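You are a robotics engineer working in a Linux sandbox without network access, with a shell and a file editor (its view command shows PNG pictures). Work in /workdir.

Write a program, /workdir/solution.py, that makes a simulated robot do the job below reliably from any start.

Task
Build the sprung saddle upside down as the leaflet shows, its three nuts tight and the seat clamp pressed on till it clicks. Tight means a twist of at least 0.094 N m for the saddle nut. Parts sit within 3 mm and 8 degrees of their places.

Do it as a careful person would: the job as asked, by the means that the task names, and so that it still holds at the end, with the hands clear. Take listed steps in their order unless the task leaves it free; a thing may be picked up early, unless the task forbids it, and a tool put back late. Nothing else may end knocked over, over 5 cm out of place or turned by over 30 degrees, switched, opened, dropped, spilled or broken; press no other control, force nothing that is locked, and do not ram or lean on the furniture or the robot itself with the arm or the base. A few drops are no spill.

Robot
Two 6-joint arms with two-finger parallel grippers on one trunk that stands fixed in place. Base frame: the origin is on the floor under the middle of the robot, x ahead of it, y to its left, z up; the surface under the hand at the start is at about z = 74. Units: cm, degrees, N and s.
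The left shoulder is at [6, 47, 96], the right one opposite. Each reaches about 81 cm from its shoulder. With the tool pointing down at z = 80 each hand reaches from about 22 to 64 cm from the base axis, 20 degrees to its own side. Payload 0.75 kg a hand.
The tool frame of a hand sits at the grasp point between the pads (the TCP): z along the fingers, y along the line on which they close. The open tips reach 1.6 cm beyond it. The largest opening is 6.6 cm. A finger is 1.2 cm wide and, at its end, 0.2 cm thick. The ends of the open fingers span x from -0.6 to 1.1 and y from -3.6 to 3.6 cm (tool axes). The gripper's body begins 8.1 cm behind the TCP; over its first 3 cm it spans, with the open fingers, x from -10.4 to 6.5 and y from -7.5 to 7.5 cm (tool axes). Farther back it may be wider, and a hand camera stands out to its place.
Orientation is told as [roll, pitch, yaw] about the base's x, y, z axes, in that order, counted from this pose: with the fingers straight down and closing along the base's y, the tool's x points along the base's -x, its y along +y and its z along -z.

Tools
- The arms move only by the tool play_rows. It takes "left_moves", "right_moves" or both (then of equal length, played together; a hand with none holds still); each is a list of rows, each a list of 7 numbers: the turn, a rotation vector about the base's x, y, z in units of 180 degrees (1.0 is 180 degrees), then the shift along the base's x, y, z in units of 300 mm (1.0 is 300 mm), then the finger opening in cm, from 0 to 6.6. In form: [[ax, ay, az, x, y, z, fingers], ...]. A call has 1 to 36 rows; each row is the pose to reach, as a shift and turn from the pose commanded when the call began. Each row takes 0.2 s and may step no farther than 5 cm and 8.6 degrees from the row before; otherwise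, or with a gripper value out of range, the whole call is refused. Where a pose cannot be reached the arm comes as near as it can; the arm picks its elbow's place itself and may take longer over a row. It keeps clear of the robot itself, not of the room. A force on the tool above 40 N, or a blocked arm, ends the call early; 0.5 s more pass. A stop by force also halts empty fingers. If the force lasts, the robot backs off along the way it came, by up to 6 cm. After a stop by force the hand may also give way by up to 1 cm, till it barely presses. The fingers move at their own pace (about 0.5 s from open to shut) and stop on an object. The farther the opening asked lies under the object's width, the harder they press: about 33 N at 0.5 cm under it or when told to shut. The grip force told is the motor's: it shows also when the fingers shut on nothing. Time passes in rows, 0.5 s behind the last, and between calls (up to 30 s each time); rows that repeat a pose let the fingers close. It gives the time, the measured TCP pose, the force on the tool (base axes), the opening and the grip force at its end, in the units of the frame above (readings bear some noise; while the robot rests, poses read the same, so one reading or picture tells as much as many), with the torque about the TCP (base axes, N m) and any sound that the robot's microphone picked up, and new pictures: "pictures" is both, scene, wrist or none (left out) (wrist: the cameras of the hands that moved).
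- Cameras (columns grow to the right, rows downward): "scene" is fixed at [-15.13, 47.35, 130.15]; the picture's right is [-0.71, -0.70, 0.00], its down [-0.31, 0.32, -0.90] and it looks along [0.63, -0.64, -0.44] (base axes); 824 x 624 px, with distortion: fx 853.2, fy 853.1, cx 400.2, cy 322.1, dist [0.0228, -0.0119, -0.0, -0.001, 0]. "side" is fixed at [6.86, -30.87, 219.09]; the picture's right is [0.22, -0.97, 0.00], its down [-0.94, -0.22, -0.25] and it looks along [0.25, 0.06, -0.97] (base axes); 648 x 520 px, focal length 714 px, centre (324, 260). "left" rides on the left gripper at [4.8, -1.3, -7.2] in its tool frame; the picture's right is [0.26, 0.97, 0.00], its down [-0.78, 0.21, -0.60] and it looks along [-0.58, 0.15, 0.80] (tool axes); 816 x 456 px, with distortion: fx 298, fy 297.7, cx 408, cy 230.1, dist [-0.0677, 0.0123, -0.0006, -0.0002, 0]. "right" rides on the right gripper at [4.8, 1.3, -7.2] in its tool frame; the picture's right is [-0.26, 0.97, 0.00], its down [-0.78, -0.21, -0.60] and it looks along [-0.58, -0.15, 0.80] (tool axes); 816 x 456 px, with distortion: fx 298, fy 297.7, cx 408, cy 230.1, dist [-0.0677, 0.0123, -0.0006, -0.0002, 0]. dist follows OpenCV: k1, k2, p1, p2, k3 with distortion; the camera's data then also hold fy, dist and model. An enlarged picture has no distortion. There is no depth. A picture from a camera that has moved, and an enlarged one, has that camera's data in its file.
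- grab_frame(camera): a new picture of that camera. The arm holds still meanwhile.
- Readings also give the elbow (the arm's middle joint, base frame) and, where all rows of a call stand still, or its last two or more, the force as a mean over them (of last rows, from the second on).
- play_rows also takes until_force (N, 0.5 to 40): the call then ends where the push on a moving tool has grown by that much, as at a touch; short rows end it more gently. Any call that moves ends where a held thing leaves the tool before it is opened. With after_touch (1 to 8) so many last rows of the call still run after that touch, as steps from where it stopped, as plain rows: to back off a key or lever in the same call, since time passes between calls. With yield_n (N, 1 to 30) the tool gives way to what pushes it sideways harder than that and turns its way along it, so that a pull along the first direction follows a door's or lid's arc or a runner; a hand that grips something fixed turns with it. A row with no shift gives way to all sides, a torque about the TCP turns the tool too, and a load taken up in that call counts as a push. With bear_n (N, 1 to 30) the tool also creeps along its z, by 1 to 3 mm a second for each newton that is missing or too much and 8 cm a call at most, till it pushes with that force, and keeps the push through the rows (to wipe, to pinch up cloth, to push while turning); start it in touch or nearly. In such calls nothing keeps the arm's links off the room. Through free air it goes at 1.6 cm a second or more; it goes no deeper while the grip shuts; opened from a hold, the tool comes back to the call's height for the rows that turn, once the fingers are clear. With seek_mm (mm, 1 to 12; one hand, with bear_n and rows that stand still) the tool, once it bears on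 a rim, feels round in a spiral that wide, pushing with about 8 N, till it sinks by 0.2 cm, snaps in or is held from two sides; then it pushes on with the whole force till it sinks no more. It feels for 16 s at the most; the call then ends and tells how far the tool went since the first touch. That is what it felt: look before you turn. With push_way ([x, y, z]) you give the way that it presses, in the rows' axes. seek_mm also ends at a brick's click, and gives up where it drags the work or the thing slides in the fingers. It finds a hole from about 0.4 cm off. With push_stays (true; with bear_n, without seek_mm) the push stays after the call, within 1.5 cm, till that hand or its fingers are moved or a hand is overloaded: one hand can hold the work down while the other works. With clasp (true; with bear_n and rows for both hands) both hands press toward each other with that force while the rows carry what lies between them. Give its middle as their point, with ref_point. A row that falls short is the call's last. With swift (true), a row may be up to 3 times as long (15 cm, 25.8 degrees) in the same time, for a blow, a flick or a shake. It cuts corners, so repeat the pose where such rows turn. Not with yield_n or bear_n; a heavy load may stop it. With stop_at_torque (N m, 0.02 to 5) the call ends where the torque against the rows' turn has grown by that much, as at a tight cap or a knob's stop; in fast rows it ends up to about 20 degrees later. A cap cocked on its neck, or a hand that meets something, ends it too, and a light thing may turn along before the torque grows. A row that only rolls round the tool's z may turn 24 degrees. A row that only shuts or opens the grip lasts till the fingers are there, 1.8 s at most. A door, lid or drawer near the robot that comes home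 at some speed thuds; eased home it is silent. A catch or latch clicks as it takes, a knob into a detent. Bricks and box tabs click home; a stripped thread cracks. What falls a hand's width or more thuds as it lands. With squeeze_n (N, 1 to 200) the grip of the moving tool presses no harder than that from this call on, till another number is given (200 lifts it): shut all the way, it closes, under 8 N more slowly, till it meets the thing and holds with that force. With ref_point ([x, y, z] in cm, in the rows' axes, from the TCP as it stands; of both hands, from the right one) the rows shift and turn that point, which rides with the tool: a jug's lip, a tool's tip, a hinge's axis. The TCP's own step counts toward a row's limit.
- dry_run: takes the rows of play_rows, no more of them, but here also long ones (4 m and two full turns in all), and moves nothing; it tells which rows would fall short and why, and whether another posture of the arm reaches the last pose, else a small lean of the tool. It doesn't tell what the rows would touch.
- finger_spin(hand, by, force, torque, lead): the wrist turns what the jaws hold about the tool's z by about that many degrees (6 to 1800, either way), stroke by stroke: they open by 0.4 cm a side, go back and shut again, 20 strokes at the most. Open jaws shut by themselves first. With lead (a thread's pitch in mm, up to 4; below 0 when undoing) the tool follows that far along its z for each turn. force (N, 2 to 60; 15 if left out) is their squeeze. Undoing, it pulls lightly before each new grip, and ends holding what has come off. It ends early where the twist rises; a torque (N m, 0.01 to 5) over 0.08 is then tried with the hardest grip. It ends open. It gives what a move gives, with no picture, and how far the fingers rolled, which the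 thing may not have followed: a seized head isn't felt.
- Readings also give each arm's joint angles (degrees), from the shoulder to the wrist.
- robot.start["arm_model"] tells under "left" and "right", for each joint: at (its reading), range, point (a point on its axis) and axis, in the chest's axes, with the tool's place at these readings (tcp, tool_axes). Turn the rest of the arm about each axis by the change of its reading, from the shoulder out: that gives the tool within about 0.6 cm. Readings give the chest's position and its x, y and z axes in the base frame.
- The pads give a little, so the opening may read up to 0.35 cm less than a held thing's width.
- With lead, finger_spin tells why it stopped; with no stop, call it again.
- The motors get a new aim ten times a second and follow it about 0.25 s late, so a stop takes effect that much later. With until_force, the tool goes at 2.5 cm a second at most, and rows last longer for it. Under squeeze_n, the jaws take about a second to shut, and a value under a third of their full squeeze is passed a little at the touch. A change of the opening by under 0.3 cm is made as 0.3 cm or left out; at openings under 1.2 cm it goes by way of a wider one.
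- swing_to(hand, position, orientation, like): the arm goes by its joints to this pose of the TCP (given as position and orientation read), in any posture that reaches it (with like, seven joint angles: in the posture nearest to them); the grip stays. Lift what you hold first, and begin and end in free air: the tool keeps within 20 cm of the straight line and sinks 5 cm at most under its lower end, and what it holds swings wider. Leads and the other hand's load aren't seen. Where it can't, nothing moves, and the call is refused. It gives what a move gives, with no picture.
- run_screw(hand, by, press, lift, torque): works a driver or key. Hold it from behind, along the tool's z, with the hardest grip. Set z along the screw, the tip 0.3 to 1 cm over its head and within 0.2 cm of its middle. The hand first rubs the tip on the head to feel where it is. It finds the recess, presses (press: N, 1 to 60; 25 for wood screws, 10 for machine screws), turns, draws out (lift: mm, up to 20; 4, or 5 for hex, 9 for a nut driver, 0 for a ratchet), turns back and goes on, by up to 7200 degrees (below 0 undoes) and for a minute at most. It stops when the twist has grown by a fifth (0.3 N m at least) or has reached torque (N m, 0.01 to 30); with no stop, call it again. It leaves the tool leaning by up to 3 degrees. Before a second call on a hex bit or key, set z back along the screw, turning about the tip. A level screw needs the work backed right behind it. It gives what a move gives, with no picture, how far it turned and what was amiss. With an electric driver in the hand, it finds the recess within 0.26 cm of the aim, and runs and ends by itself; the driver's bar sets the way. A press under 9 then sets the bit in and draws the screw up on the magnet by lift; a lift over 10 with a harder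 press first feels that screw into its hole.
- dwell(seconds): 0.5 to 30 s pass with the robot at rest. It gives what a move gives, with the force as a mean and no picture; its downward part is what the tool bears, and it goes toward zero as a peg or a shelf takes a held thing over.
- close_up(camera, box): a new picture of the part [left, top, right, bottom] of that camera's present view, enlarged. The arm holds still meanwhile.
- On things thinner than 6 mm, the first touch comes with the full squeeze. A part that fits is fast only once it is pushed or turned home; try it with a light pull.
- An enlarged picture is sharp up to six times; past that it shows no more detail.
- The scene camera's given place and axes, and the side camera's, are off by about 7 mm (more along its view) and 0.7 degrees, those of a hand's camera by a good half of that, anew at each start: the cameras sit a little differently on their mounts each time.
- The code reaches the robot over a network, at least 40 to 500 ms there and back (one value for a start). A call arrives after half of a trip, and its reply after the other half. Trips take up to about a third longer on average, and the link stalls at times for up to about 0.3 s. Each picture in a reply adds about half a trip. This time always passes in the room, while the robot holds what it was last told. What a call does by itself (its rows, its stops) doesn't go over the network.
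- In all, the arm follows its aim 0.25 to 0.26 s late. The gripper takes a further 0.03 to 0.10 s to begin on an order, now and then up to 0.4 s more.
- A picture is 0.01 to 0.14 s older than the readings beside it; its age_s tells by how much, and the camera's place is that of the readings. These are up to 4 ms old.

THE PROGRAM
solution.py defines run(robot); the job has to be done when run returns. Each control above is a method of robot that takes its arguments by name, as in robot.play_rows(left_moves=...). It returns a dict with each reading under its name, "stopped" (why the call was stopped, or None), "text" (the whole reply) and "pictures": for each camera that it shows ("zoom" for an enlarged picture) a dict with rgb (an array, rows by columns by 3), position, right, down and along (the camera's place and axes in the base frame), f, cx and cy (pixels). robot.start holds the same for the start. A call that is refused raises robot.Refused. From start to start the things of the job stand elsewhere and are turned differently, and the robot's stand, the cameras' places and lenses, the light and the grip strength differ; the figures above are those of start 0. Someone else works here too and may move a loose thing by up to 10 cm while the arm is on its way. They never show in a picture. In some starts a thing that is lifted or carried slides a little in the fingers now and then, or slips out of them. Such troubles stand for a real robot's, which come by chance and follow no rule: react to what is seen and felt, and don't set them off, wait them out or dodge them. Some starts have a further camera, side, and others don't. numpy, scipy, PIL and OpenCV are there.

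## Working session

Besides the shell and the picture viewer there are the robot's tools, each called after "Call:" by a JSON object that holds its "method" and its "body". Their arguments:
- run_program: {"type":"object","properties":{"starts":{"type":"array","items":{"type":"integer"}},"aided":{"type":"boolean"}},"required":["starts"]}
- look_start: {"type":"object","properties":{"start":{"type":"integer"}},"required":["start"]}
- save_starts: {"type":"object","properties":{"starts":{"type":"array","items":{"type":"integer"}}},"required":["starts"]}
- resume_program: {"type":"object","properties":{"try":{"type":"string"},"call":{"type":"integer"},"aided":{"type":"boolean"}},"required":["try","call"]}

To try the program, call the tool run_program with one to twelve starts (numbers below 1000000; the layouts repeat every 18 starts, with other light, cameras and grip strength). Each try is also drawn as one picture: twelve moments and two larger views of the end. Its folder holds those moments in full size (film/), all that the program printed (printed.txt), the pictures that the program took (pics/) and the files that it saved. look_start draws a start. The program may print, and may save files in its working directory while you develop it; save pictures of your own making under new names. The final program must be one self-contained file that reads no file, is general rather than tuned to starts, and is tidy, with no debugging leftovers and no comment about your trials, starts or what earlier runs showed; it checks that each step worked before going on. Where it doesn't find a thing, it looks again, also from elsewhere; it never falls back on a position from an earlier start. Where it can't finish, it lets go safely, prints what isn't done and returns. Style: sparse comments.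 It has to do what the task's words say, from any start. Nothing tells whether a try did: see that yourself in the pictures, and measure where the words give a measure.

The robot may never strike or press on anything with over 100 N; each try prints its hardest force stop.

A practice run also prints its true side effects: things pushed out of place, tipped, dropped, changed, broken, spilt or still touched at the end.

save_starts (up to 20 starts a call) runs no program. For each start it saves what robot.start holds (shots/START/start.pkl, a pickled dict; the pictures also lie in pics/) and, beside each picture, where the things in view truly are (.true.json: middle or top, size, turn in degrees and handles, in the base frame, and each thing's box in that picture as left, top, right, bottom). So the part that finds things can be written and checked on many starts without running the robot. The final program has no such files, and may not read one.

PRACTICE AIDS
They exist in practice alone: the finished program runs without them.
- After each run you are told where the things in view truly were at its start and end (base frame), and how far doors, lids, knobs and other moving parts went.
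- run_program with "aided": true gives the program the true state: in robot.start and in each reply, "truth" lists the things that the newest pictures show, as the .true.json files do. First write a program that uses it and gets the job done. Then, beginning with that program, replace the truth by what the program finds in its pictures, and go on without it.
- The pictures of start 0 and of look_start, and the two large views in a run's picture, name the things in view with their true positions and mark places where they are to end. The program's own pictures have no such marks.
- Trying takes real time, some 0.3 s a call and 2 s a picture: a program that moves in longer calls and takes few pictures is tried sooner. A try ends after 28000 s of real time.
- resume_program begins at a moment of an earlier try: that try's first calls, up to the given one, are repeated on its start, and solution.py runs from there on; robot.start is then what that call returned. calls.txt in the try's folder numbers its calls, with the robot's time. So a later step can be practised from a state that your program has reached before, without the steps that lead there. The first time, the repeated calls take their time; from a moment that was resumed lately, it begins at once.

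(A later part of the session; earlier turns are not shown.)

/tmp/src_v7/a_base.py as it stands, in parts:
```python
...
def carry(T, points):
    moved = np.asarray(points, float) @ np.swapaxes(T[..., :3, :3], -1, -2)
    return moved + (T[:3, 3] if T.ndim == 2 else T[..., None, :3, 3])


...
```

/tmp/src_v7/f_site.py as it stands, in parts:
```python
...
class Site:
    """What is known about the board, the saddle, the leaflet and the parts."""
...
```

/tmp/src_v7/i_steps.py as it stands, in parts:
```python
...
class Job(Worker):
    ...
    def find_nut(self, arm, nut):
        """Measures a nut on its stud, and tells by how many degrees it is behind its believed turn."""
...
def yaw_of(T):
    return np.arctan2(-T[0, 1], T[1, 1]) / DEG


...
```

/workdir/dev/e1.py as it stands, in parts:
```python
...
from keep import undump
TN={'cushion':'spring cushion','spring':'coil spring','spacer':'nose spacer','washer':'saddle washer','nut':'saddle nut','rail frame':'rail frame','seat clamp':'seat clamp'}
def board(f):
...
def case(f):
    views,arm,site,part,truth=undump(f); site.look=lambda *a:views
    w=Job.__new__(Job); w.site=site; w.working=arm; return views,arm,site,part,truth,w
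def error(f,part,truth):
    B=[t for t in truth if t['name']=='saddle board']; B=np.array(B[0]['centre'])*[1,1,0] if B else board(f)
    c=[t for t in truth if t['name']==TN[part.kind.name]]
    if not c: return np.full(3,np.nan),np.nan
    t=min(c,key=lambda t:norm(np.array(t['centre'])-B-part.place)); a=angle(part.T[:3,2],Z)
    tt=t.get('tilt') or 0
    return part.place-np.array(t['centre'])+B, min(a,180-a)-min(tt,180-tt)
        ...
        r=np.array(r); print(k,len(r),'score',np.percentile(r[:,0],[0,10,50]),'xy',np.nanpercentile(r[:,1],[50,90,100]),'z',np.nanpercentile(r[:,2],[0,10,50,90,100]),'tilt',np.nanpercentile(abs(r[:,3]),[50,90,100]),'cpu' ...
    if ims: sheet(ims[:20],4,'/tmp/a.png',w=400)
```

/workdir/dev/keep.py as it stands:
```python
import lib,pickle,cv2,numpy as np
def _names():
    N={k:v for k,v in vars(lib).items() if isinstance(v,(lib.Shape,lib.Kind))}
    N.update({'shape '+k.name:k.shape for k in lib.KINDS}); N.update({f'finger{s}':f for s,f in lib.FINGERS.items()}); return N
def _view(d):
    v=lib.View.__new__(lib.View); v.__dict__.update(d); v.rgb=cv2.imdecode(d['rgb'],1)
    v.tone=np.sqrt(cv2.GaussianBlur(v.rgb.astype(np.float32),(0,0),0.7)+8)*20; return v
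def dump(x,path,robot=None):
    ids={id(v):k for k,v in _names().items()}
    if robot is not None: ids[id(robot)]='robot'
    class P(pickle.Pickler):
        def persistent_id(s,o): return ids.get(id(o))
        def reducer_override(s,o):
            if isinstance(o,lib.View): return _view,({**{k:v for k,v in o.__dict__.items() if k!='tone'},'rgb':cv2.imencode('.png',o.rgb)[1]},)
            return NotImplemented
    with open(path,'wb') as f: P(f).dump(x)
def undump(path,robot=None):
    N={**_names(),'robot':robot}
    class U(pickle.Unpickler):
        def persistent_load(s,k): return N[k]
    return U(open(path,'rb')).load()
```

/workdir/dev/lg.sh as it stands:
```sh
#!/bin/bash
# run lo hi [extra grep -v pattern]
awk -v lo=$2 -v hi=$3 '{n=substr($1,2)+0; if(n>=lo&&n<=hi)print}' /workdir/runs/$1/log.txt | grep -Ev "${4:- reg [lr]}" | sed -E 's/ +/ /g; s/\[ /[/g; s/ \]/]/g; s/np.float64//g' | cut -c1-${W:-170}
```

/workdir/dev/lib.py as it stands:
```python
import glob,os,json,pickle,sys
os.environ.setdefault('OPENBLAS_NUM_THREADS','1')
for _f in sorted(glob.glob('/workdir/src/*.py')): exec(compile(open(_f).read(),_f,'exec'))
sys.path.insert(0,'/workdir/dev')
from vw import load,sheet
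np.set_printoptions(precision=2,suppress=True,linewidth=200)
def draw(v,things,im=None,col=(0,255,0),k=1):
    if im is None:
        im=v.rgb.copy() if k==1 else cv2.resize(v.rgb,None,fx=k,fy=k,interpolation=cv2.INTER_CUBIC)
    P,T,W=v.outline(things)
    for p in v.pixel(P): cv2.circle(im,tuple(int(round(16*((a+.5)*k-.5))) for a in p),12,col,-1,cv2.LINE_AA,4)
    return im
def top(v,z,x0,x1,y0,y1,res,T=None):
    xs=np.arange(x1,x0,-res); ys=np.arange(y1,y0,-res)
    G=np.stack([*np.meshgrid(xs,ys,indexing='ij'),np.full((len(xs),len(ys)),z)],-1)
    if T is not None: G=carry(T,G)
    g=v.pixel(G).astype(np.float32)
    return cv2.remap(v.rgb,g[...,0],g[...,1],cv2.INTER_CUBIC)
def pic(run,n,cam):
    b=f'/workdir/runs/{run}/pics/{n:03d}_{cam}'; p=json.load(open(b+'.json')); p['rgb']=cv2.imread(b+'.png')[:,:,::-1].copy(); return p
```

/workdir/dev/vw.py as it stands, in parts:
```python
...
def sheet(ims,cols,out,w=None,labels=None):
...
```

```bash
cd /workdir/dev; cat > n3.py <<'EOF'
# find_nut on stored cases
from e1 import *
pat=sys.argv[1]; out=[]
for f in sorted(glob.glob('/workdir/runs/*/cases/*_find_nut.pkl')):
    if pat not in f: continue
    views,arm,site,part,truth,w=case(f)
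    scores=[]; rf=Site.refit
    def refit(p,v,*a,**k):
        r=rf(site,p,v,*a,**k)
        if v[0] is views[1]: scores.append(r)
        return r
    site.refit=refit
    seat=min([s for s in SEATS if s.kind is NUT],key=lambda s:norm(s.T[:3,3]-part.place))
    t=time.process_time(); b0=part.place
    try: b=w.find_nut(arm,part)
    except Trouble: b=np.nan
    t=time.process_time()-t
    e,_=error(f,part,truth); stud=carry(site.saddle,seat.T[:3,3]); d=(part.place-stud)[:2]
    out.append((f,max(scores),b,e,d,t))
    if max(scores)<.5 or norm(d)>.12 or norm(e[:2])>.2: print(f[14:],seat.name,round(max(scores),2),'behind',round(b,1),'err',e,'nut-stud',d,'stud err',e[:2]-d,round(t,2),flush=True)
pickle.dump(out,open('/tmp/n3.pkl','wb'))
S=np.array([o[1] for o in out]); print(len(S),np.percentile(S,[0,1,5,10,50]))
E=np.array([o[3][:2] for o in out]); D=np.array([o[4] for o in out]); ok=S>.45
print('nut err',np.nanpercentile(norm(E[ok],axis=1),[50,90,99,100]),'stud err',np.nanpercentile(norm((E-D)[ok],axis=1),[50,90,99,100]),'d',np.percentile(norm(D[ok],axis=1),[50,90,99,100]))
EOF
time python n3.py 034_ 2>&1 | tail -70
```

```text
034_start543/cases/0558_find_nut.pkl nut on the left stud 0.21 behind nan err [ 0.2  -0.1   0.08] nut-stud [-0.02  0.  ] stud err [ 0.21 -0.1 ] 0.05
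034_start543/cases/0621_find_nut.pkl nut on the left stud 0.82 behind -0.7 err [-0.01  0.08  0.06] nut-stud [-0.15  0.12] stud err [ 0.14 -0.05] 0.04
034_start543/cases/0659_find_nut.pkl nut on the left stud 0.8 behind -0.5 err [-0.   -0.    0.05] nut-stud [-0.13  0.09] stud err [ 0.13 -0.09] 0.04
034_start543/cases/0916_find_nut.pkl nut on the left stud 0.35 behind -8.6 err [ 0.29 -0.09  0.02] nut-stud [0.08 0.06] stud err [ 0.22 -0.15] 0.04
034_start543/cases/0926_find_nut.pkl nut on the left stud 0.3 behind 11.4 err [ 0.28 -0.    0.05] nut-stud [0.06 0.15] stud err [ 0.22 -0.15] 0.04
034_start543/cases/0935_find_nut.pkl nut on the left stud 0.24 behind nan err [0.12 0.21 0.03] nut-stud [0.07 0.14] stud err [0.05 0.07] 0.04
034_start544/cases/0604_find_nut.pkl nut on the right stud 0.74 behind 0.2 err [-0.28 -0.15 -0.04] nut-stud [-0.01 -0.02] stud err [-0.27 -0.13] 0.04
034_start544/cases/0613_find_nut.pkl nut on the right stud 0.8 behind 0.4 err [-0.25 -0.06  0.02] nut-stud [-0.01 -0.02] stud err [-0.24 -0.04] 0.04
034_start544/cases/0623_find_nut.pkl nut on the right stud 0.83 behind 0.6 err [-0.25 -0.09  0.05] nut-stud [-0.03 -0.02] stud err [-0.22 -0.07] 0.04
034_start544/cases/0632_find_nut.pkl nut on the right stud 0.82 behind 0.5 err [-0.31 -0.1   0.04] nut-stud [-0.03 -0.04] stud err [-0.27 -0.06] 0.04
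034_start544/cases/0642_find_nut.pkl nut on the right stud 0.86 behind 0.8 err [-0.28 -0.09  0.02] nut-stud [-0.02 -0.04] stud err [-0.25 -0.05] 0.04
034_start545/cases/0732_find_nut.pkl nut on the nose stud 0.15 behind nan err [-0.19  0.22 -0.03] nut-stud [-0.03 -0.01] stud err [-0.16  0.24] 0.04
034_start545/cases/0738_find_nut.pkl nut on the nose stud 0.65 behind 0.1 err [-0.12  0.02 -0.03] nut-stud [ 0.03 -0.22] stud err [-0.16  0.24] 0.04
034_start545/cases/0748_find_nut.pkl nut on the nose stud 0.17 behind nan err [-0.09 -0.21 -0.03] nut-stud [ 0.04 -0.22] stud err [-0.12  0.01] 0.04
034_start545/cases/0754_find_nut.pkl nut on the nose stud 0.21 behind nan err [-0.08 -0.19 -0.03] nut-stud [ 0.03 -0.22] stud err [-0.12  0.03] 0.04
034_start545/cases/0760_find_nut.pkl nut on the nose stud 0.21 behind nan err [-0.08 -0.18 -0.03] nut-stud [ 0.03 -0.22] stud err [-0.12  0.04] 0.04
034_start545/cases/0766_find_nut.pkl nut on the nose stud 0.22 behind nan err [-0.09 -0.17 -0.03] nut-stud [ 0.03 -0.22] stud err [-0.12  0.05] 0.04
034_start545/cases/0772_find_nut.pkl nut on the nose stud 0.2 behind nan err [-0.09 -0.18 -0.03] nut-stud [ 0.03 -0.22] stud err [-0.12  0.04] 0.04
034_start548/cases/0682_find_nut.pkl nut on the left stud 0.2 behind nan err [ 0.02  0.09 -0.01] nut-stud [0.   0.01] stud err [0.01 0.07] 0.04
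034_start551/cases/0516_find_nut.pkl nut on the left stud 0.17 behind nan err [ 0.06  0.11 -0.05] nut-stud [0.03 0.06] stud err [0.04 0.05] 0.04
518 [0.15 0.21 0.6  0.64 0.76]
nut err [0.07 0.12 0.19 0.32] stud err [0.06 0.11 0.23 0.3 ] d [0.02 0.04 0.07 0.22]
real	0m29.762s
user	0m29.116s
sys	0m0.482s
```

```bash
cd /workdir/dev; cat > n4.py <<'EOF'
from e1 import *
ims=[]
for a in sys.argv[1:]:
    f=f'/workdir/runs/034_start{a.split("/")[0]}/cases/{a.split("/")[1]}_find_nut.pkl'
    views,arm,site,part,truth,w=case(f)
    v=views[1]; v.screens=v.fingers
    im=draw(v,[part.thing]); cv2.putText(im,a,(5,25),0,.8,(255,255,0),2); ims.append(im)
    e,_=error(f,part,truth); print(a,e,[ (t['centre'],t.get('yaw'),t.get('tilt')) for t in truth if t['name']=='saddle nut'],yaw_of(part.T))
sheet(ims,3,'/tmp/a.png',w=540)
EOF
python n4.py 543/0558 543/0916 543/0926 543/0935 548/0682 551/0516; W=140 lg.sh 034_start543 540 700 2>/dev/null || W=140 ./lg.sh 034_start543 540 700
```

```text
543/0558 [ 0.2  -0.1   0.08] [([34.0, 22.0, 76.0], -90.0, 0), ([34.0, 16.5, 76.0], -90.0, 0), ([51.8, -0.1, 85.9], -96.0, 0)] -72.11296400685902
543/0916 [ 0.24 -0.15  0.01] [([34.0, 22.0, 76.0], -90.0, 0), ([34.0, 16.5, 76.0], -90.0, 0), ([51.9, -0.5, 85.3], -51.0, 0)] -71.71987602888112
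543/0926 [ 0.29 -0.09  0.02] [([34.0, 22.0, 76.0], -90.0, 0), ([34.0, 16.5, 76.0], -90.0, 0), ([51.9, -0.5, 85.3], -98.0, 0)] -135.9854668892777
543/0935 [0.12 0.21 0.03] [([34.0, 22.0, 76.0], -90.0, 0), ([34.0, 16.5, 76.0], -90.0, 0), ([52.0, -0.6, 85.3], -114.0, 0)] 159.99338588461535
548/0682 [ 0.02  0.09 -0.01] [([39.0, 12.0, 76.0], -90.0, 0), ([56.5, -10.3, 85.6], 6.0, 0), ([39.0, 1.0, 76.0], -90.0, 0)] 97.27082864501793
551/0516 [ 0.06  0.11 -0.05] [([39.0, 17.0, 76.0], -90.0, 0), ([39.0, 11.5, 76.0], -90.0, 0), ([56.4, -5.3, 86.0], -19.0, 0)] -109.78013829592066
[544 784s] nut 0.82 behind 1.0 nut [6.92 6.99 86.] yaw -15 tilt 0.0 err [0.02 0.09 0.1] yaw -45.0 tilt 0
[546 787s] settled 2 [[0.5, -0.2, 0.8]]
[550 794s] settled 2 [[-0.5, -0.1, -1.5]]
[552 798s] stroke 61 stopped twist 0.014 open 0.0
[558 803s] nut 0.14 behind None nut [7.5 6.8 85.98] yaw -72 tilt 0.0 err [0.2 -0.1 0.08] yaw -96.0 tilt 0
[558 803s] >> the nut is not seen on its stud
[558 803s] recover
[564 809s] nut 0.26 behind 9.8 nut [7.3 6.97 85.98] yaw -66 tilt 0.0 err [-0. 0.07 0.08] yaw -96.0 tilt 0
[566 813s] settled 2 [[-0.6, 0.2, -1.0]]
[568 819s] stroke 70 twist 0.027 open 1.3
[573 823s] nut 0.85 behind 2.1 nut [7.28 7. 85.95] yaw -73 tilt 0.0 err [-0.02 0. 0.05] yaw -163.0 tilt 0
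[577 829s] settled 4 [[-0.0, 0.2, -1.2]]
[579 834s] stroke 63 twist 0.052 open 1.3
[584 838s] nut 0.81 behind 1.8 nut [7.27 7.03 85.93] yaw -134 tilt 0.0 err [-0.03 0.03 0.03] yaw 136.0 tilt 0
[585 840s] settled 1 [[0.5, 0.5, -1.8]]
[587 845s] stroke 62 twist 0.047 open 1.3
[592 849s] nut 0.82 behind 2.1 nut [7.24 7.13 85.91] yaw 166 tilt 0.0 err [0.04 0.03 0.01] yaw 76.0 tilt 0
[593 851s] settled 1 [[0.4, -0.0, -0.5]]
[595 856s] stroke 62 twist 0.08 open 1.27
[600 860s] nut 0.81 behind 1.2 nut [7.2 7.15 85.88] yaw 166 tilt 0.0 err [0. 0.05 0.08] yaw 16.0 tilt 0
[602 863s] settled 2 [[0.1, -0.3, -0.4]]
[604 867s] stroke 62 twist 0.048 open 1.26
[609 872s] nut 0.82 behind 1.5 nut [7.27 7.1 85.87] yaw 166 tilt 0.0 err [-0.03 -0. 0.07] yaw -44.0 tilt 0
[613 878s] settled 4 [[0.0, -0.6, 1.5]]
[615 881s] stroke 62 stopped twist -0.015 open 0.0
[621 885s] nut 0.82 behind -0.7 nut [7.49 6.68 85.86] yaw -135 tilt 0.0 err [-0.01 0.08 0.06] yaw -45.0 tilt 0
[623 889s] settled 2 [[-0.7, 0.0, -1.6]]
[638 910s] trial 0.018 [-0.04 -0.04 -0.05 -0.03 -0.05 -0.03 0.01 -0.03 -0.02 -0.01 0. -0. -0. 0.05] open 1.21
[643 914s] nut 0.81 behind 2.7 nut [7.51 6.71 85.86] yaw -103 tilt 0.0 err [0.01 0.01 0.06] yaw -73.0 tilt 0
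[644 916s] settled 1 [[0.3, 0.7, -1.5]]
[646 920s] stroke 33 twist 0.036 open 1.27
[651 924s] nut 0.81 behind 0.8 nut [7.47 6.77 85.88] yaw -135 tilt 0.0 err [-0.03 0.07 0.08] yaw -105.0 tilt 0
[652 926s] settled 1 [[-0.2, 0.2, -1.3]]
[654 930s] stroke 61 twist 0.097 open 1.3
[659 935s] nut 0.79 behind -0.5 nut [7.4 6.9 85.85] yaw 166 tilt 0.0 err [-0. -0. 0.05] yaw -163.0 tilt 0
[661 938s] settled 2 [[-0.5, -0.0, 1.0]]
[663 944s] stroke 62 stopped twist -0.002 open 0.0
[669 949s] nut 0.78 behind 2.8 nut [6.73 6.88 85.81] yaw 106 tilt 0.0 err [0.03 0.08 0.01] yaw 136.0 tilt 0
[670 951s] settled 1 [[-1.0, 0.2, -1.1]]
[685 972s] trial 0.063 [-0.02 -0.02 0.02 0.02 -0.06 -0.03 -0.01 0.01 -0.06 0.03 0.01 0.09 0.04 0.06] open 1.2
[690 976s] nut 0.8 behind -0.0 nut [6.81 6.85 85.79] yaw 78 tilt 0.0 err [0.01 0.05 -0.01] yaw 108.0 tilt 0
[691 978s] settled 1 [[-0.9, 0.1, 1.1]]
[693 982s] stroke 34 twist 0.059 open 1.25
[698 986s] nut 0.79 behind 2.3 nut [6.77 6.88 85.77] yaw 46 tilt 0.0 err [-0.03 0.08 0.07] yaw 76.0 tilt 0
[700 990s] settled 2 [[0.3, 0.0, -0.6]]
```

View /tmp/a.png

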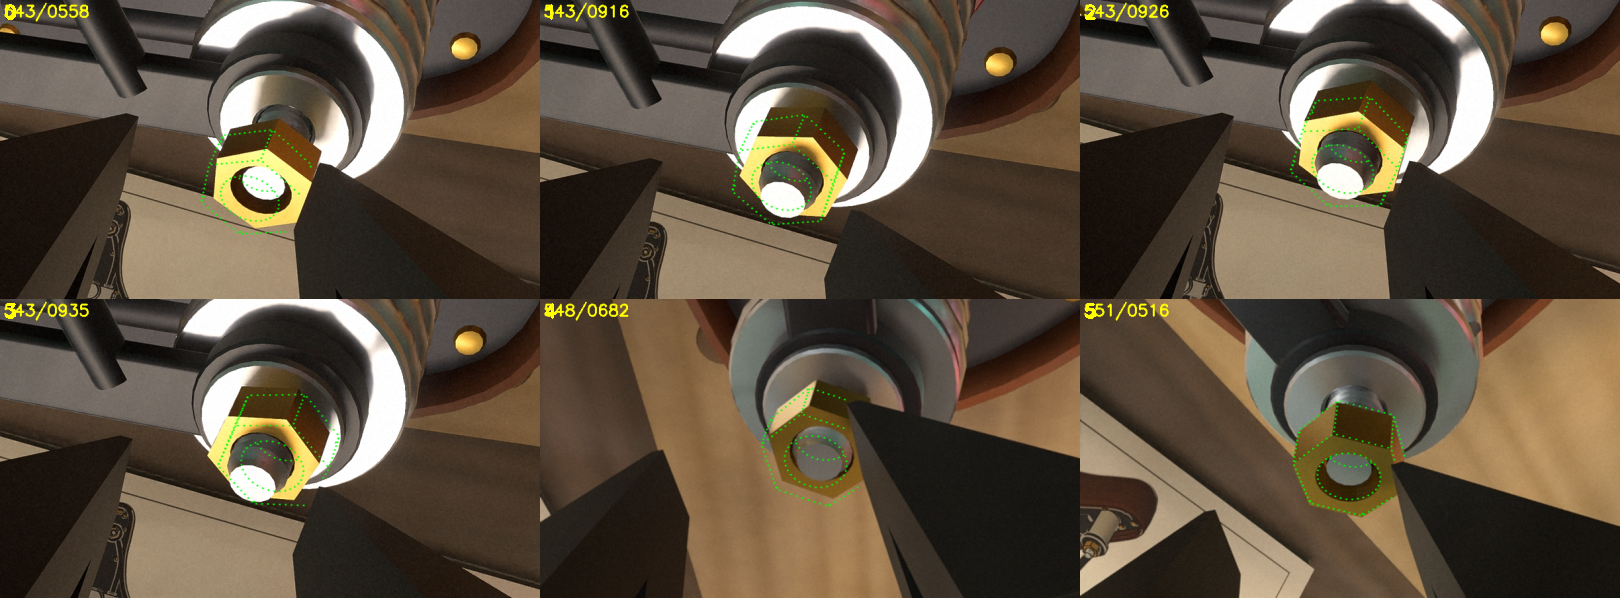

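```bash
cd /workdir; for r in runs/034_start* runs/029_start* runs/031_start* runs/032_start*; do echo $r strokes $(grep -c " stroke " $r/log.txt) stopped $(grep -c " stroke .*stopped" $r/log.txt) slipped $(grep " stroke .*stopped" $r/log.txt | grep -c "open 0\.[0-9]") spans $(grep " stroke " $r/log.txt | awk '{print $4}' | awk '{if($1<80)a++; else if($1<150)b++; else c++} END{print a+0,b+0,c+0}'); done; W=140 dev/lg.sh 034_start543 700 1010 | grep -v settled
```

```text
runs/034_start540 strokes 25 stopped 3 slipped 0 spans 0 0 25
runs/034_start541 strokes 24 stopped 3 slipped 0 spans 0 0 24
runs/034_start542 strokes 35 stopped 3 slipped 0 spans 0 19 16
runs/034_start543 strokes 62 stopped 6 slipped 4 spans 46 0 16
runs/034_start544 strokes 24 stopped 3 slipped 0 spans 0 0 24
runs/034_start545 strokes 24 stopped 3 slipped 0 spans 0 0 24
runs/034_start546 strokes 24 stopped 3 slipped 0 spans 0 0 24
runs/034_start547 strokes 35 stopped 3 slipped 0 spans 0 19 16
runs/034_start548 strokes 35 stopped 3 slipped 0 spans 0 19 16
runs/034_start551 strokes 53 stopped 3 slipped 1 spans 37 0 16
runs/034_start553 strokes 35 stopped 4 slipped 1 spans 0 19 16
runs/034_start556 strokes 24 stopped 3 slipped 0 spans 0 0 24
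runs/029_start368 strokes 42 stopped 9 slipped 0 spans 0 20 22
runs/029_start369 strokes 24 stopped 3 slipped 0 spans 0 0 24
runs/029_start370 strokes 24 stopped 3 slipped 0 spans 0 0 24
runs/029_start372 strokes 24 stopped 3 slipped 0 spans 0 0 24
runs/029_start373 strokes 38 stopped 4 slipped 0 spans 0 20 18
runs/029_start374 strokes 37 stopped 3 slipped 0 spans 0 20 17
runs/029_start375 strokes 24 stopped 3 slipped 0 spans 0 0 24
runs/029_start376 strokes 24 stopped 3 slipped 0 spans 0 0 24
runs/029_start377 strokes 35 stopped 2 slipped 0 spans 0 19 16
runs/031_start0 strokes 0 stopped 0 slipped 0 spans 0 0 0
runs/031_start1 strokes 0 stopped 0 slipped 0 spans 0 0 0
runs/031_start11 strokes 0 stopped 0 slipped 0 spans 0 0 0
runs/031_start12 strokes 0 stopped 0 slipped 0 spans 0 0 0
runs/031_start14 strokes 0 stopped 0 slipped 0 spans 0 0 0
runs/031_start15 strokes 0 stopped 0 slipped 0 spans 0 0 0
runs/031_start16 strokes 0 stopped 0 slipped 0 spans 0 0 0
runs/031_start3 strokes 0 stopped 0 slipped 0 spans 0 0 0
runs/031_start4 strokes 0 stopped 0 slipped 0 spans 0 0 0
runs/031_start7 strokes 0 stopped 0 slipped 0 spans 0 0 0
runs/031_start8 strokes 0 stopped 0 slipped 0 spans 0 0 0
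runs/032_start0 strokes 0 stopped 0 slipped 0 spans 0 0 0
runs/032_start1 strokes 0 stopped 0 slipped 0 spans 0 0 0
runs/032_start16 strokes 0 stopped 0 slipped 0 spans 0 0 0
runs/032_start3 strokes 0 stopped 0 slipped 0 spans 0 0 0
runs/032_start7 strokes 0 stopped 0 slipped 0 spans 0 0 0
runs/032_start8 strokes 0 stopped 0 slipped 0 spans 0 0 0
[702 994s] stroke 62 twist -0.011 open 1.26
[707 998s] nut 0.8 behind 1.5 nut [6.79 6.9 85.76] yaw 45 tilt 0.0 err [-0.01 0. 0.06] yaw 16.0 tilt 0
[710 1004s] stroke 61 twist 0.046 open 1.2
[715 1008s] nut 0.75 behind -3.0 nut [6.83 6.9 85.72] yaw -19 tilt 0.0 err [0.03 -0. 0.02] yaw -49.0 tilt 0
[718 1015s] stroke 57 twist 0.008 open 1.1
[723 1019s] nut 0.77 behind -2.0 nut [6.88 6.91 85.72] yaw -78 tilt 0.0 err [-0.02 0.01 0.02] yaw -108.0 tilt 0
[732 1034s] stroke 58 twist 0.036 open 1.27
[737 1038s] nut 0.85 behind 1.3 nut [6.91 6.88 85.68] yaw -135 tilt 0.0 err [0.01 -0.02 -0.02] yaw -165.0 tilt 0
[740 1044s] stroke 61 twist 0.051 open 1.25
[745 1048s] nut 0.85 behind 1.1 nut [6.9 6.91 85.67] yaw -134 tilt 0.0 err [0. 0.01 0.07] yaw 136.0 tilt 0
[748 1055s] stroke 62 twist 0.044 open 1.27
[753 1059s] nut 0.88 behind 1.6 nut [6.91 6.89 85.65] yaw 166 tilt 0.0 err [0.01 -0.01 0.05] yaw 76.0 tilt 0
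[756 1067s] stroke 61 twist 0.036 open 1.25
[761 1070s] nut 0.85 behind 2.1 nut [6.9 6.95 85.63] yaw 167 tilt 0.0 err [0. 0.05 0.03] yaw 17.0 tilt 0
[765 1079s] stroke 62 twist 0.033 open 1.27
[770 1083s] nut 0.85 behind 0.6 nut [6.91 6.94 85.59] yaw 165 tilt 0.0 err [0.01 0.04 -0.01] yaw -45.0 tilt 0
[774 1092s] stroke 61 twist 0.07 open 1.27
[779 1096s] nut 0.84 behind 0.9 nut [6.91 6.92 85.57] yaw 106 tilt 0.0 err [0.01 0.02 -0.03] yaw -104.0 tilt 0
[783 1104s] stroke 62 twist 0.078 open 1.27
[788 1108s] nut 0.86 behind 1.5 nut [6.93 6.93 85.57] yaw 106 tilt 0.0 err [0.03 0.03 0.07] yaw -164.0 tilt 0
[798 1124s] stroke 62 twist 0.014 open 1.26
[803 1128s] nut 0.83 behind 1.6 nut [6.95 6.86 85.53] yaw 106 tilt 0.0 err [0.05 0.06 0.03] yaw 136.0 tilt 0
[807 1136s] stroke 62 twist 0.063 open 1.3
[812 1140s] nut 0.84 behind 1.2 nut [6.97 6.87 85.51] yaw 106 tilt 0.0 err [-0.03 0.07 0.01] yaw 76.0 tilt 0
[815 1147s] stroke 62 twist 0.037 open 1.27
[820 1151s] nut 0.84 behind 1.6 nut [6.99 6.87 85.49] yaw 46 tilt 0.0 err [-0.01 -0.03 -0.01] yaw 16.0 tilt 0
[825 1161s] stroke 62 twist 0.042 open 1.27
[830 1165s] nut 0.79 behind 1.2 nut [7. 6.91 85.45] yaw -15 tilt 0.0 err [0. 0.11 0.05] yaw -45.0 tilt 0
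[835 1174s] stroke 61 twist 0.048 open 1.27
[840 1178s] nut 0.82 behind 1.0 nut [7.01 6.89 85.45] yaw -15 tilt 0.0 err [0.01 0.09 0.05] yaw -105.0 tilt 0
[843 1184s] stroke 61 twist 0.024 open 1.28
[848 1189s] nut 0.79 behind 0.7 nut [7.02 6.89 85.43] yaw -75 tilt 0.0 err [0.02 -0.01 0.03] yaw -165.0 tilt 0
[852 1198s] stroke 61 twist 0.044 open 1.26
[857 1202s] nut 0.81 behind 0.9 nut [7.05 6.9 85.38] yaw -135 tilt 0.0 err [0.05 0. -0.02] yaw 136.0 tilt 0
[860 1211s] stroke 61 twist 0.049 open 1.26
[865 1215s] nut 0.85 behind 2.3 nut [7.14 6.78 85.36] yaw -134 tilt 0.0 err [0.04 0.08 -0.04] yaw 76.0 tilt 0
[869 1224s] stroke 62 twist 0.022 open 1.26
[874 1228s] nut 0.16 behind 2.2 nut [7.16 6.75 85.33] yaw 166 tilt 0.0 err [0.06 0.05 0.03] yaw 16.0 tilt 0
[878 1235s] stroke 62 twist 0.046 open 1.25
[883 1240s] nut 0.85 behind 0.3 nut [7.22 6.71 85.3] yaw 105 tilt 0.0 err [0.02 0.01 0.] yaw -45.0 tilt 0
[891 1254s] stroke 61 twist 0.076 open 0.72
[896 1259s] nut 0.1 behind 12.5 nut [7.16 6.8 85.31] yaw 57 tilt 0.0 err [0.06 0. 0.01] yaw -33.0 tilt 0
[903 1276s] stroke 73 twist 0.057 open 0.74
[908 1280s] nut 0.11 behind 8.2 nut [7.29 6.66 85.31] yaw -8 tilt 0.0 err [-0.01 0.06 0.01] yaw -38.0 tilt 0
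[911 1286s] stroke 68 twist 0.055 open 0.73
[916 1290s] nut 0.34 behind -8.6 nut [7.69 6.41 85.32] yaw -80 tilt 0.0 err [0.29 -0.09 0.02] yaw -51.0 tilt 0
[921 1301s] stroke 56 twist 0.055 open 1.06
[926 1305s] reg FAILED saddle
[926 1305s] nut 0.16 behind 11.4 nut [7.68 6.5 85.35] yaw -125 tilt 0.0 err [0.28 -0. 0.05] yaw -98.0 tilt 0
[930 1319s] stroke 71 twist -0.019 open 1.34
[935 1323s] nut 0.23 behind None nut [7.62 6.61 85.33] yaw 160 tilt 0.0 err [0.12 0.21 0.03] yaw -114.0 tilt 0
[935 1323s] >> the nut is not seen on its stud
[935 1323s] recover
[941 1329s] nut 0.18 behind -3.8 nut [7.53 6.48 85.3] yaw 156 tilt 0.0 err [0.03 0.08 -0.] yaw -114.0 tilt 0
[946 1342s] stroke 52 twist 0.026 open 0.71
[951 1346s] nut 0.82 behind -4.4 nut [7.44 6.63 85.28] yaw 100 tilt 0.0 err [0.04 0.03 -0.02] yaw -110.0 tilt 0
[954 1354s] stroke 56 twist -0.038 open 1.3
[959 1358s] nut 0.89 behind -4.5 nut [7.42 6.71 85.29] yaw 99 tilt 0.0 err [0.02 0.01 -0.01] yaw -110.0 tilt 0
[967 1374s] stroke 55 twist -0.047 open 1.31
[972 1378s] nut 0.84 behind -8.9 nut [7.3 6.85 85.28] yaw 35 tilt 0.0 err [-0. 0.05 -0.02] yaw -115.0 tilt 0
[978 1393s] stroke 51 twist 0.071 open 0.74
[983 1397s] nut 0.84 behind -4.2 nut [7.33 6.79 85.27] yaw -20 tilt 0.0 err [0.03 -0.01 -0.03] yaw -110.0 tilt 0
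[987 1405s] stroke 56 stopped twist -0.047 open 0.74
[993 1409s] nut 0.23 behind 19.0 nut [7.41 6.74 85.3] yaw -20 tilt 0.0 err [0.01 0.04 -0.] yaw -110.0 tilt 0
[998 1418s] trial 0.014 [0.04 -0.01] open 0.7
[1003 1421s] nut 0.92 behind 24.7 nut [7.52 6.63 85.31] yaw 0 tilt 0.0 err [0.02 0.03 0.01] yaw -90.0 tilt 0
[1006 1423s] nut 0.79 behind 0.1 nut [7.53 6.63 85.33] yaw 0 tilt 0.0 err [0.03 0.03 0.03] yaw -90.0 tilt 0
```

```bash
cd /workdir; cat src/e_arm.py; sed -n 1,123p src/g_plan.py
```

```text
# ---------------------------------------------------------------- arms

UPPER, FORE, HAND, BEND = 30.58, 30.0, 19.98, 78.77 * DEG
LOW, HIGH = np.radians([[-175, -104, 14, -175, -105, -175], [175, 70, 178, 175, 126, 175]])
GIVE = np.radians([0, 0.17, 0.1, 0.4, 0.3, 0])  # per N m
TOOL_AXES = np.array([[0, 0, 1.0], [0, 1, 0], [-1, 0, 0]])


def about(k, a):
    R = np.zeros(np.shape(a) + (3, 3))
    i, j = (k + 1) % 3, (k + 2) % 3
    R[..., k, k] = 1
    R[..., i, i] = R[..., j, j] = np.cos(a)
    R[..., j, i], R[..., i, j] = np.sin(a), -np.sin(a)
    return R


def links(q):
    q = np.moveaxis(q, -1, 0)
    upper, fore = (about(2, q[0]) @ about(1, a) for a in (q[1] - BEND, q[1] + q[2] - np.pi / 2))
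    return upper, fore, fore @ about(0, q[3]) @ about(1, q[4]) @ about(0, q[5])


def forward(q):
    upper, fore, wrist = links(q)
    T = np.tile(np.eye(4), q.shape[:-1] + (1, 1))
    T[..., :3, :3] = wrist @ TOOL_AXES
    T[..., :3, 3] = UPPER * upper[..., 0] + FORE * fore[..., 0] + HAND * wrist[..., 0]
    return T


def inverse(T):
    """Joint angles for tool poses in the shoulder's frame; the arm is straight where they are too far."""
    x, y, z = np.moveaxis(T[..., :3, 3] - HAND * T[..., :3, 2], -1, 0)
    heading, rise, d = np.arctan2(y, x), np.arctan2(z, np.hypot(x, y)), np.sqrt(x * x + y * y + z * z)
    upper = rise + np.arccos(np.clip((UPPER ** 2 + d * d - FORE ** 2) / (2 * UPPER * d), -1, 1))
    fore = rise - np.arccos(np.clip((FORE ** 2 + d * d - UPPER ** 2) / (2 * FORE * d), -1, 1))
    M = about(1, fore) @ about(2, -heading) @ T[..., :3, :3] @ TOOL_AXES.T
    return np.stack([heading, BEND - upper, np.pi / 2 - fore - BEND + upper, np.arctan2(M[..., 1, 0], -M[..., 2, 0]),
                     np.arccos(np.clip(M[..., 0, 0], -1, 1)), np.arctan2(M[..., 0, 1], M[..., 0, 2])], -1)


def sag_and_friction(q):
    """How far the joints hang below their aim, and how far they trail it."""
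    upper, fore, wrist = links(q)
    pitch = about(2, q[0])[:, 1]
    axes = np.array([Z, pitch, pitch, fore[:, 0], fore @ about(0, q[3])[:, 1], Z])
    moments = np.tile(0.84 * wrist[:, 0], (6, 1))
    moments[1:3] += 4.15 * fore[:, 0]
    moments[1] += 6.74 * upper[:, 0]
    load = (np.cross(moments, -Z) * axes).sum(1)
    return load * GIVE, (abs(load) * [0, 0.075, 0.06, 0, 0, 0] + [0.16, 0.65, 0.2, 0.14, 0.22, 0.21]) * DEG


class Arm:
    """One arm, with a model of where its hand truly is. Pictures of the board keep that model right."""

    SLACK = np.radians([0.03, 0.04, 0.05, 0.1, 0.1, 0.1]) ** 2

    def __init__(self, robot, side):
        self.robot, self.side, self.sign = robot, side, 1 if side == "left" else -1
        start, s = robot.start, self.sign
        self.shoulder = pose(start["chest position"], np.transpose(start["chest axes"])) @ pose((6, 47 * s, -0.02))
        axes = (0.256 * s, 0.9667, 0), (-0.7756, 0.2056 * s, -0.5968), (-0.577, 0.1527 * s, 0.8024)
        self.drawn_mount = pose((4.83, -1.28 * s, -7.23), turn(turn_vector(np.transpose(axes))))
        self.mount, self.base, self.flange = self.drawn_mount, self.shoulder, np.eye(4)
        self.offset, self.slack = np.zeros(6), np.zeros(6)
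        spread = np.r_[np.radians([0.8, 0.8, 0.8, 3.5, 3.5, 3.5]), np.sqrt(self.SLACK),
                       np.radians([0.4, 0.4, 1]), [1, 1, 0.6], np.radians([0.4] * 3), [0.15] * 3]
        self.doubt = np.diag(spread ** 2)
        self.trim = np.zeros((2, 6))
        self.held, self.grip, self.asked, self.aim, self.aim_known = None, None, WIDE, None, False
        self.read(start)

    # -- where the hand is

    def hand(self, q=None, change=np.zeros(24)):
        joints = (self.q if q is None else q) + self.offset + self.slack + change[:6] + change[6:12]
        base, flange = (nudged(np.eye(4), twist, 0 * Z) for twist in (change[12:18], change[18:]))
        return self.base @ base @ forward(joints) @ self.flange @ flange

    def joints(self, T):
        return inverse(inv(self.base) @ T @ inv(self.flange)) - self.offset - self.slack

    def read(self, reply):
        told = {key[len(self.side) + 1:]: value for key, value in reply.items() if key.startswith(self.side + "_")}
        q = np.radians(told["joint angles"])[[0, 1, 3, 4, 5, 6]] * np.where([1, 0, 0, 1, 0, 1], -self.sign, 1)
        T = pose(told["position"], Rotation.from_euler("xyz", told["orientation"], degrees=True).as_matrix() @ DOWN)
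        J = rates(lambda d: self.shoulder @ forward(q + d), 6, T[:3, 3])
        weight = stiffness(1, 0.13)
        miss = twist_between(self.shoulder @ forward(q), T, T[:3, 3])
        self.q = q + np.linalg.solve(J.T @ weight @ J + np.eye(6) / DEG ** 2, J.T @ weight @ miss)
        self.opening, self.reply = told["opening"], reply

    def view(self, box=None):
        """A new picture, placed by the model."""
        if box is None:
            view = View(self.robot.grab_frame(camera=self.side)["pictures"][self.side])
        else:
            view = View(self.robot.close_up(camera=self.side, box=box)["pictures"]["zoom"])
        self.q = inverse(inv(self.shoulder) @ view.T @ inv(self.drawn_mount))
        self.place(view)
        return view

    def place(self, view):
        hand = self.hand()
        view.T, view.fingers = hand @ self.mount, fingers(self.opening, hand)
        view.screens = view.fingers
        if self.held:
            self.held.T = hand @ self.grip

    def has(self, kind):
        return -0.5 < self.opening - kind.width < 0.3

    def twist(self):
        """The twist with which the hand turns something clockwise."""
        return -forward(self.q)[:3, 2] @ self.reply[self.side + "_wrist_torque"]

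    def sensitivity(self, pivot):
        """How the model's errors show as a twist about the pivot, and how well that twist is known."""
        H = rates(lambda change: self.hand(change=change), 24, pivot)
        return H, np.linalg.inv(H @ self.doubt @ H.T + np.linalg.inv(stiffness(0.04, 0.01)))

    def correct(self, fit, own=np.eye(4)):
        """Takes over a fit of things that show elsewhere than expected, apart from a move of their own."""
        H, prior = self.sensitivity(fit.pivot)
        gain, hand = self.doubt @ H.T, own @ inv(fit.move) @ self.hand()
        self.doubt = self.doubt - gain @ fit.learned @ gain.T
        for _ in range(3):
            change = gain @ prior @ twist_between(self.hand(), hand, fit.pivot)
            self.offset, self.slack = self.offset + change[:6], self.slack + change[6:12]
            self.base = self.base @ nudged(np.eye(4), change[12:18], 0 * Z)
            self.flange = self.flange @ nudged(np.eye(4), change[18:], 0 * Z)

    def loosen(self, degrees, cm):
        """Allows for the board standing that far from where it was taken to be."""
        self.doubt = self.doubt + np.diag(np.r_[np.zeros(14), degrees * DEG, cm, cm, np.zeros(7)] ** 2)

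    def forget(self, travel):
        keep = np.ones(24)
        keep[6:12] = np.exp(-travel / (30 * DEG))
        self.slack = self.slack * keep[6]
        self.doubt = self.doubt * np.outer(keep, keep)
        self.doubt[6:12, 6:12] += np.diag(self.SLACK) * (1 - keep[6] ** 2)

    def find_mount(self):
        """Finds the camera's true seat on the hand from the edges of the fingers."""
        sights = []
        for opening in (1.5, WIDE):
            self.set_fingers(opening)
            view = self.view()
            view.T, view.screens = self.drawn_mount, []
            view.tone = np.log(cv2.GaussianBlur(view.rgb.astype(np.float32), (0, 0), 0.7) + 12) * 90
            sights.append((view, fingers(self.opening)))
        starts = np.c_[np.zeros((7, 3)), 0.35 * np.vstack([0 * Z, np.eye(3), -np.eye(3)])]
        fits = [Fit(sights, self.drawn_mount[:3, 3], stiffness(0.4, 0.3), (24, 14, 8, 5, 3, 3), s) for s in starts]
        self.mount = inv(max(fits, key=lambda fit: fit.score).move) @ self.drawn_mount

    # -- moving

    def lead(self, q, way):
        """The aim under which the joints come to q when they run that way (0: at rest)."""
        sag, friction = sag_and_friction(q)
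        return q - sag + way * friction + self.trim[0] * (1 - way) / 2 + self.trim[1] * (1 + way) / 2

    def rebase(self):
        """Makes the commanded pose a known one. Needs a little room round the hand."""
        self.aim, self.aim_known = self.lead(self.q, 0), True
        T, like = self.shoulder @ forward(self.aim), self.reply[self.side + "_joint angles"]
        angles = Rotation.from_matrix(T[:3, :3] @ DOWN).as_euler("xyz", degrees=True)
        goal = {"position": T[:3, 3].tolist(), "orientation": angles.tolist()}
        self.read(self.robot.swing_to(hand=self.side, like=like, **goal))

    def rows(self, aims):
        origin, *poses = self.shoulder @ forward(np.vstack([self.aim, *aims]))
        rows = [[*turn_vector(T[:3, :3] @ origin[:3, :3].T) / np.pi, *(T - origin)[:3, 3] / 30, self.asked]
                for T in poses]
        return {self.side + "_moves": np.array(rows).tolist()}

    def clears_robot(self, hand):
        aims = [*np.linspace(self.aim, self.joints(shifted(hand, 8 * Z)), 5)[1:], self.joints(hand)]
        text = self.robot.dry_run(**self.rows(aims))["text"]
        return not ("robot's body" in text and f"{len(aims)} (" in text)

    def play(self, aims, opening=None, **options):
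        self.asked = self.asked if opening is None else opening
        for first in range(0, len(aims), 36):
            part, before = aims[first:first + 36], self.q
            self.read(self.robot.play_rows(**self.rows(part), **options))
            self.aim = part[-1]
            self.forget(norm((self.q - before) * [1, 1, 1, 1, 1, 0.3]))
            if self.reply["stopped"]:
                self.aim, self.aim_known = self.lead(self.q, 0), False
                raise Stopped(f"the {self.side} arm {self.reply['stopped']}")

    def follow(self, path, speed=17.0, learn=True, opening=None):
        """Runs along a path of joint angles, leading each joint by its friction, and comes to rest."""
        path = np.vstack([self.q, path])
        path = np.vstack([np.linspace(a, b, 4, endpoint=False) for a, b in itertools.pairwise(path)] + [path[-1]])
        poses = forward(path)
        effort = [max(norm((b - a)[:3, 3]) / (speed / 5), norm((b - a)[:3, :3]) / 2 ** 0.5 / (min(speed, 7) * DEG))
                  for a, b in itertools.pairwise(poses)]
        done = np.r_[0, np.cumsum(effort)]
        at = np.linspace(0, done[-1], int(done[-1]) + 2)
        path = np.stack([np.interp(at, done, column) for column in path.T], 1)
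        steps = np.diff(path, axis=0)
        ways = np.where(abs(steps) * len(steps) > 0.04 * DEG, np.sign(steps), 0)
        aims = [self.lead(path[0], 0.8 * ways[0])] + [self.lead(q, way) for q, way in zip(path[1:], ways)]
        aims = np.where(ways.any(0), aims + [aims[-1], self.lead(path[-1], 0)], self.aim)
        self.play(paced([self.aim, *aims]), opening)
        if not self.aim_known:
            self.rebase()
        elif learn:
            miss = np.clip(path[-1] - self.q, -0.5 * DEG, 0.5 * DEG)
            self.trim = np.clip(self.trim + 0.2 * miss * [ways[-1] < 0, ways[-1] > 0], -0.45 * DEG, 0.45 * DEG)

    def line_to(self, T, steps):
        start = self.hand()
        twist = twist_between(start, T, start[:3, 3])
        path = self.joints(np.array([nudged(start, u * twist, start[:3, 3]) for u in np.linspace(0, 1, steps + 1)[1:]]))
        path = np.unwrap(np.vstack([self.q, path]), axis=0)[1:]
        if (path < LOW + 2 * DEG).any() or (path > HIGH - 2 * DEG).any():
            raise Trouble(f"the {self.side} arm cannot reach")
        return path

    def glide(self, T, speed=4.0, **options):
        """Moves the hand along a straight line."""
        self.follow(self.line_to(T, 6), speed, **options)

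    def bent(self, path, point, by):
        """The path with the light wrist joints bent so that a point of the hand passes by so much to the side."""
        path = path.copy()
        for q, shift in zip(path, by):
            J = rates(lambda d: self.hand(q + np.r_[0 * Z, d, 0]), 2, carry(self.hand(q), point))[3:5]
            q[3:5] += np.linalg.solve(J.T @ J + np.eye(2), J.T @ shift[:2])
        return path

    def wriggle(self, T, point, radius):
        """Goes slowly to a pose while the wrist circles, so that a hole finds its stud."""
        u = np.linspace(0, 1, 25)[1:, None]
        circles = radius * np.clip(np.minimum(u, 1 - u) * 6, 0, 1) * np.c_[np.cos(7 * np.pi * u), np.sin(7 * np.pi * u)]
        self.follow(self.bent(self.line_to(T, len(u)), point, circles), 5 * radius, learn=False)

    def screw(self, degrees, centre, rest=0, **options):
        """Rolls the hand round a place between the fingers."""
        path = self.q + np.outer(np.linspace(0, degrees * DEG, int(degrees / 7.5) + 2), np.eye(6)[5])
        point = carry(inv(self.hand()), centre)
        path = self.bent(path, point, centre - carry(self.hand(path), [point])[:, 0])
        steps = np.diff(path, axis=0)
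        aims = [self.lead(q, way) for q, way in zip(path[1:], np.sign(steps) * (abs(steps) > 0.01 * DEG))]
        self.play(paced([self.aim] + aims + aims[-1:] * rest), **options)

    def trim_wrist(self, points, targets):
        """Brings points of the hand over their targets with the light wrist joints alone."""
        now = carry(self.hand(), points)
        J = np.vstack([rates(lambda d: self.hand(self.q + np.r_[0 * Z, d]), 3, point)[3:5] for point in now])
        step = np.linalg.solve(J.T @ J + 9 * np.eye(3), J.T @ (targets - now)[:, :2].ravel())
        self.follow(self.q + np.r_[0 * Z, step], 4)

    def set_fingers(self, opening, **options):
        self.play([self.aim] * 2, opening, **options)

    def roll(self, degrees, rest=0):
        end = self.aim + np.r_[np.zeros(5), degrees * DEG]
        self.play([*np.linspace(self.aim, end, int(abs(degrees) / 23) + 2)[1:]] + [end] * rest)

    def press(self, newtons):
        """Pushes straight down: each joint is aimed as far ahead as it gives under that force."""
        lever = rates(lambda d: forward(self.q + d), 6, forward(self.q)[:3, 3])[5] / 100
        aim = self.lead(self.q, -np.sign(lever) * (abs(lever) > 0.03)) - GIVE * lever * newtons
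        self.play([*np.linspace(self.aim, aim, 5)[1:], aim, aim])


def paced(aims):
    """The aims after the first, with more between those that lie too far apart for one row."""
    rows = []
    for a, b in itertools.pairwise(aims):
        change = forward(b) - forward(a)
        n = int(max(norm(change[:3, 3]) / 4.7, norm(change[:3, :3]) / 2 ** 0.5 / (8.2 * DEG))) + 1
        rows += list(np.linspace(a, b, n + 1)[1:])
    return rows


# ---------------------------------------------------------------- planning

def hand_room(relief, hands, opening, margin):
    """Room under the fingers and under the gripper's body at each of the hand poses."""
    tips = np.vstack([carry(T, shape.skin(0.5)) for shape, T in fingers(opening)])
    tips, body = carry(hands, tips[tips[:, 2] > -5.1]), carry(hands, BODY.skin(2.0))
    return relief.room(tips, margin), relief.room(body, margin + 1)


def posture_cost(arm, hands):
    q = arm.joints(hands) / DEG
    bend = np.maximum(q[..., 2] - 11.2, 1)
    cost = (40 / bend) ** 2 + (q[..., 3] / 50) ** 2 + (q[..., 5] / 170) ** 4 + (np.maximum(40 - q[..., 4], 0) / 12) ** 2
    return np.where((q > LOW / DEG + 6).all(-1) & (q < HIGH / DEG - 6).all(-1), cost, np.inf)


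def hand_costs(arm, relief, hands, opening, rise, leeway=0.0):
    """How awkward it is to work at each hand pose, coming down to it from so far above."""
    cost = posture_cost(arm, hands) + 0.3 * posture_cost(arm, shifted(hands, rise * Z)) + 40 * hands[..., 2, 1] ** 2
    usable = (cost < 14) & (hands[..., 2, 2] < -0.5)
    cost[~usable] = np.inf
    if usable.any():
        tips, body = hand_room(relief, hands[usable], opening, 0.2)
        near = np.minimum(*hand_room(relief, hands[usable], opening, 0.6))
        cramped = 2.0 * (near < 0) + 3.0 * (tips < 0.05) + np.maximum(2 - body, 0)
        cost[usable] += np.where((tips > 0.05 - leeway) & (body > 0.4 - leeway), cramped, np.inf)
    return cost


def route(arm, relief, goal, opening):
    """A way by the joints to the goal, lifted and drawn in just enough to clear everything."""
    ends = np.array([arm.q, goal])
    lifts = np.radians([[0, -up, pull, 0, -pull / 2, 0] for up in (0, 3, 6, 10, 15, 22, 32) for pull in (0, 16)])
    lifts[:, 1] -= lifts[:, 2] * 0.65
    options = sorted(itertools.product(lifts, lifts), key=lambda pair: norm(pair[0]) + norm(pair[1]))
    choice = (np.inf, None)
    for a, b in options:
        effort = norm(a) + norm(b)
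        if effort > choice[0]:
            break
        stops = np.array([ends[0], ends[0] + a, ends[1] + b, ends[1]])
        if (stops[1:3] < LOW).any() or (stops[1:3] > HIGH).any():
            continue
        path = np.vstack([np.linspace(p, q, 2 + int(norm((q - p) * [55, 55, 40, 20, 20, 11]) / 1.5))
                          for p, q in itertools.pairwise(stops)])
        hands = arm.hand(path)
        room = np.minimum(*hand_room(relief, hands, opening, 1.0))
        if arm.held:
            room = np.minimum(room, relief.room(carry(hands @ arm.grip, arm.held.kind.shape.skin(1.0)), 1.0))
        away = np.minimum(*(norm(hands[:, :3, 3] - hands[k, :3, 3], axis=1) for k in (0, -1)))
        wanted = np.minimum(1.8, min(room[0], room[-1]) - 0.3 + 0.7 * away)
        cost = effort + 2 * np.maximum(wanted - room, 0).max()
        if cost < choice[0]:
            choice = (cost, stops[1:])
    if choice[0] > 4:
        raise Trouble(f"no free way for the {arm.side} arm")
    return choice[1]


def outlooks(arm, relief, spots, height):
    """Hand poses that have the camera at that height, and how well it sees each of the spots from them."""
    turns = np.array([spin(Z, yaw) @ spin(Y, lean) @ pose(R=DOWN) for yaw in range(0, 360, 30) for lean in (15, 35)])
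    eye = arm.mount[:3, 3]
    hands = np.vstack([shifted(turns, place) for place in grid(range(-22, 15, 9), range(-45, 46, 9), [height])])
    hands[:, :3, 3] -= hands[:, :3, :3] @ eye
    hands = hands[posture_cost(arm, hands) < 6]
    hands = hands[np.minimum(*hand_room(relief, hands, WIDE, 2.0)) > 2.5]
    points = carry(np.linalg.inv(hands), spots)
    x, y, z = np.moveaxis(carry(inv(arm.mount), points), -1, 0)
    seen = (abs(x) < 1.15 * z) & (abs(y) < 0.68 * z)
    for shape, T in fingers(WIDE):
        seen[seen] = ~shape.hides(carry(inv(T), points[seen]), carry(inv(T), eye), 0.3)
    steepness = (height - spots[:, 2]) / norm(points - eye, axis=-1)
    return hands, seen * np.clip((steepness - 0.6) / 0.25, 0, 1)


class Stand:
    """A pose for a part, with the cost of working there for each arm, grip and way round."""

    def __init__(self, arms, relief, kind, T, turns, rise=3.5, lean_sd=30):
        self.T, self.turns, self.rise = T, turns, rise
        self.hands = T @ turns @ kind.grips[:, None]
        self.costs = np.array([hand_costs(arm, relief, self.hands, kind.gap, rise, 0.1 * kind.flat) for arm in arms])
        self.costs += (np.arccos(-self.hands[..., 2, 2].clip(-1, 1)) / (lean_sd * DEG)) ** 2


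def relay_stands(arms, relief, kind):
    """Free, level places where a part can be put down to be taken anew."""
    spots = grid(np.arange(-12, 13, 2), np.arange(-26, 29, 2), [BOARD_TOP])
    spots = spots[relief.height(spots, min(kind.radius + 1.2, 6)) < BOARD_TOP + 0.05]
    far = np.array([np.maximum(norm((spots - arm.base[:3, 3])[:, :2], axis=1) - 45, 0) ** 2 for arm in arms])
    awkward = 150 * (relief.height(spots, kind.radius + 3.0) > BOARD_TOP + 1.6) + 0.01 * (spots[:, 1] - 10) ** 2
    chosen = []
    for weights in ((1, 1), (1, 0.1), (0.1, 1)) * 2:
        ranked = np.argsort(weights @ far + awkward)
        chosen += [k for k in ranked if all(norm(spots[k] - spots[j]) > 5 for j in chosen)][:1]
    parts = [Part(kind, shifted(T, spots[k])) for k in chosen for T in kind.postures(30, kind.rests[:2])]
    return [Stand(arms, relief, kind, part.T, kind.turns) for part in parts if relief.room(part.skin, 0.6) > -0.1]


def first_leg(sources, goal, relays, toll):
    """The cost of the cheapest chain of moves, its source, arm and grip, and the stand that it first leads to."""
    stands = [goal] + relays
    costs = np.array([stand.costs.min(-1) for stand in stands])
    to_go = np.r_[0, np.full(len(relays), np.inf)]
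    for _ in range(3):
        onward = (costs + to_go[:, None, None]).min(0)
        to_go[1:] = (costs[1:] + onward).min((1, 2)) + toll
    total = np.array([source.costs.min(-1) + costs + to_go[:, None, None] for source in sources])
    source, k, arm, grip = np.unravel_index(total.argmin(), total.shape)
    return total.min(), source, arm, grip, stands[k]


def spanner_pose(arm, place):
    """The least lean, and the way to lean, with which the arm can roll its fingers round a nut at that place."""
    away = place - arm.base[:3, 3]
    for lean in (0, 4, 9, 14, 19, 24, 30, 36):
        frame = spin(Z, np.arctan2(away[1], away[0]) / DEG) @ spin(Y, -lean) @ pose(R=DOWN)
        if arm.joints(pose(place) @ frame @ pose(-TIP * Z))[2] > 40 * DEG:
            return lean, frame
    return np.inf, None
```

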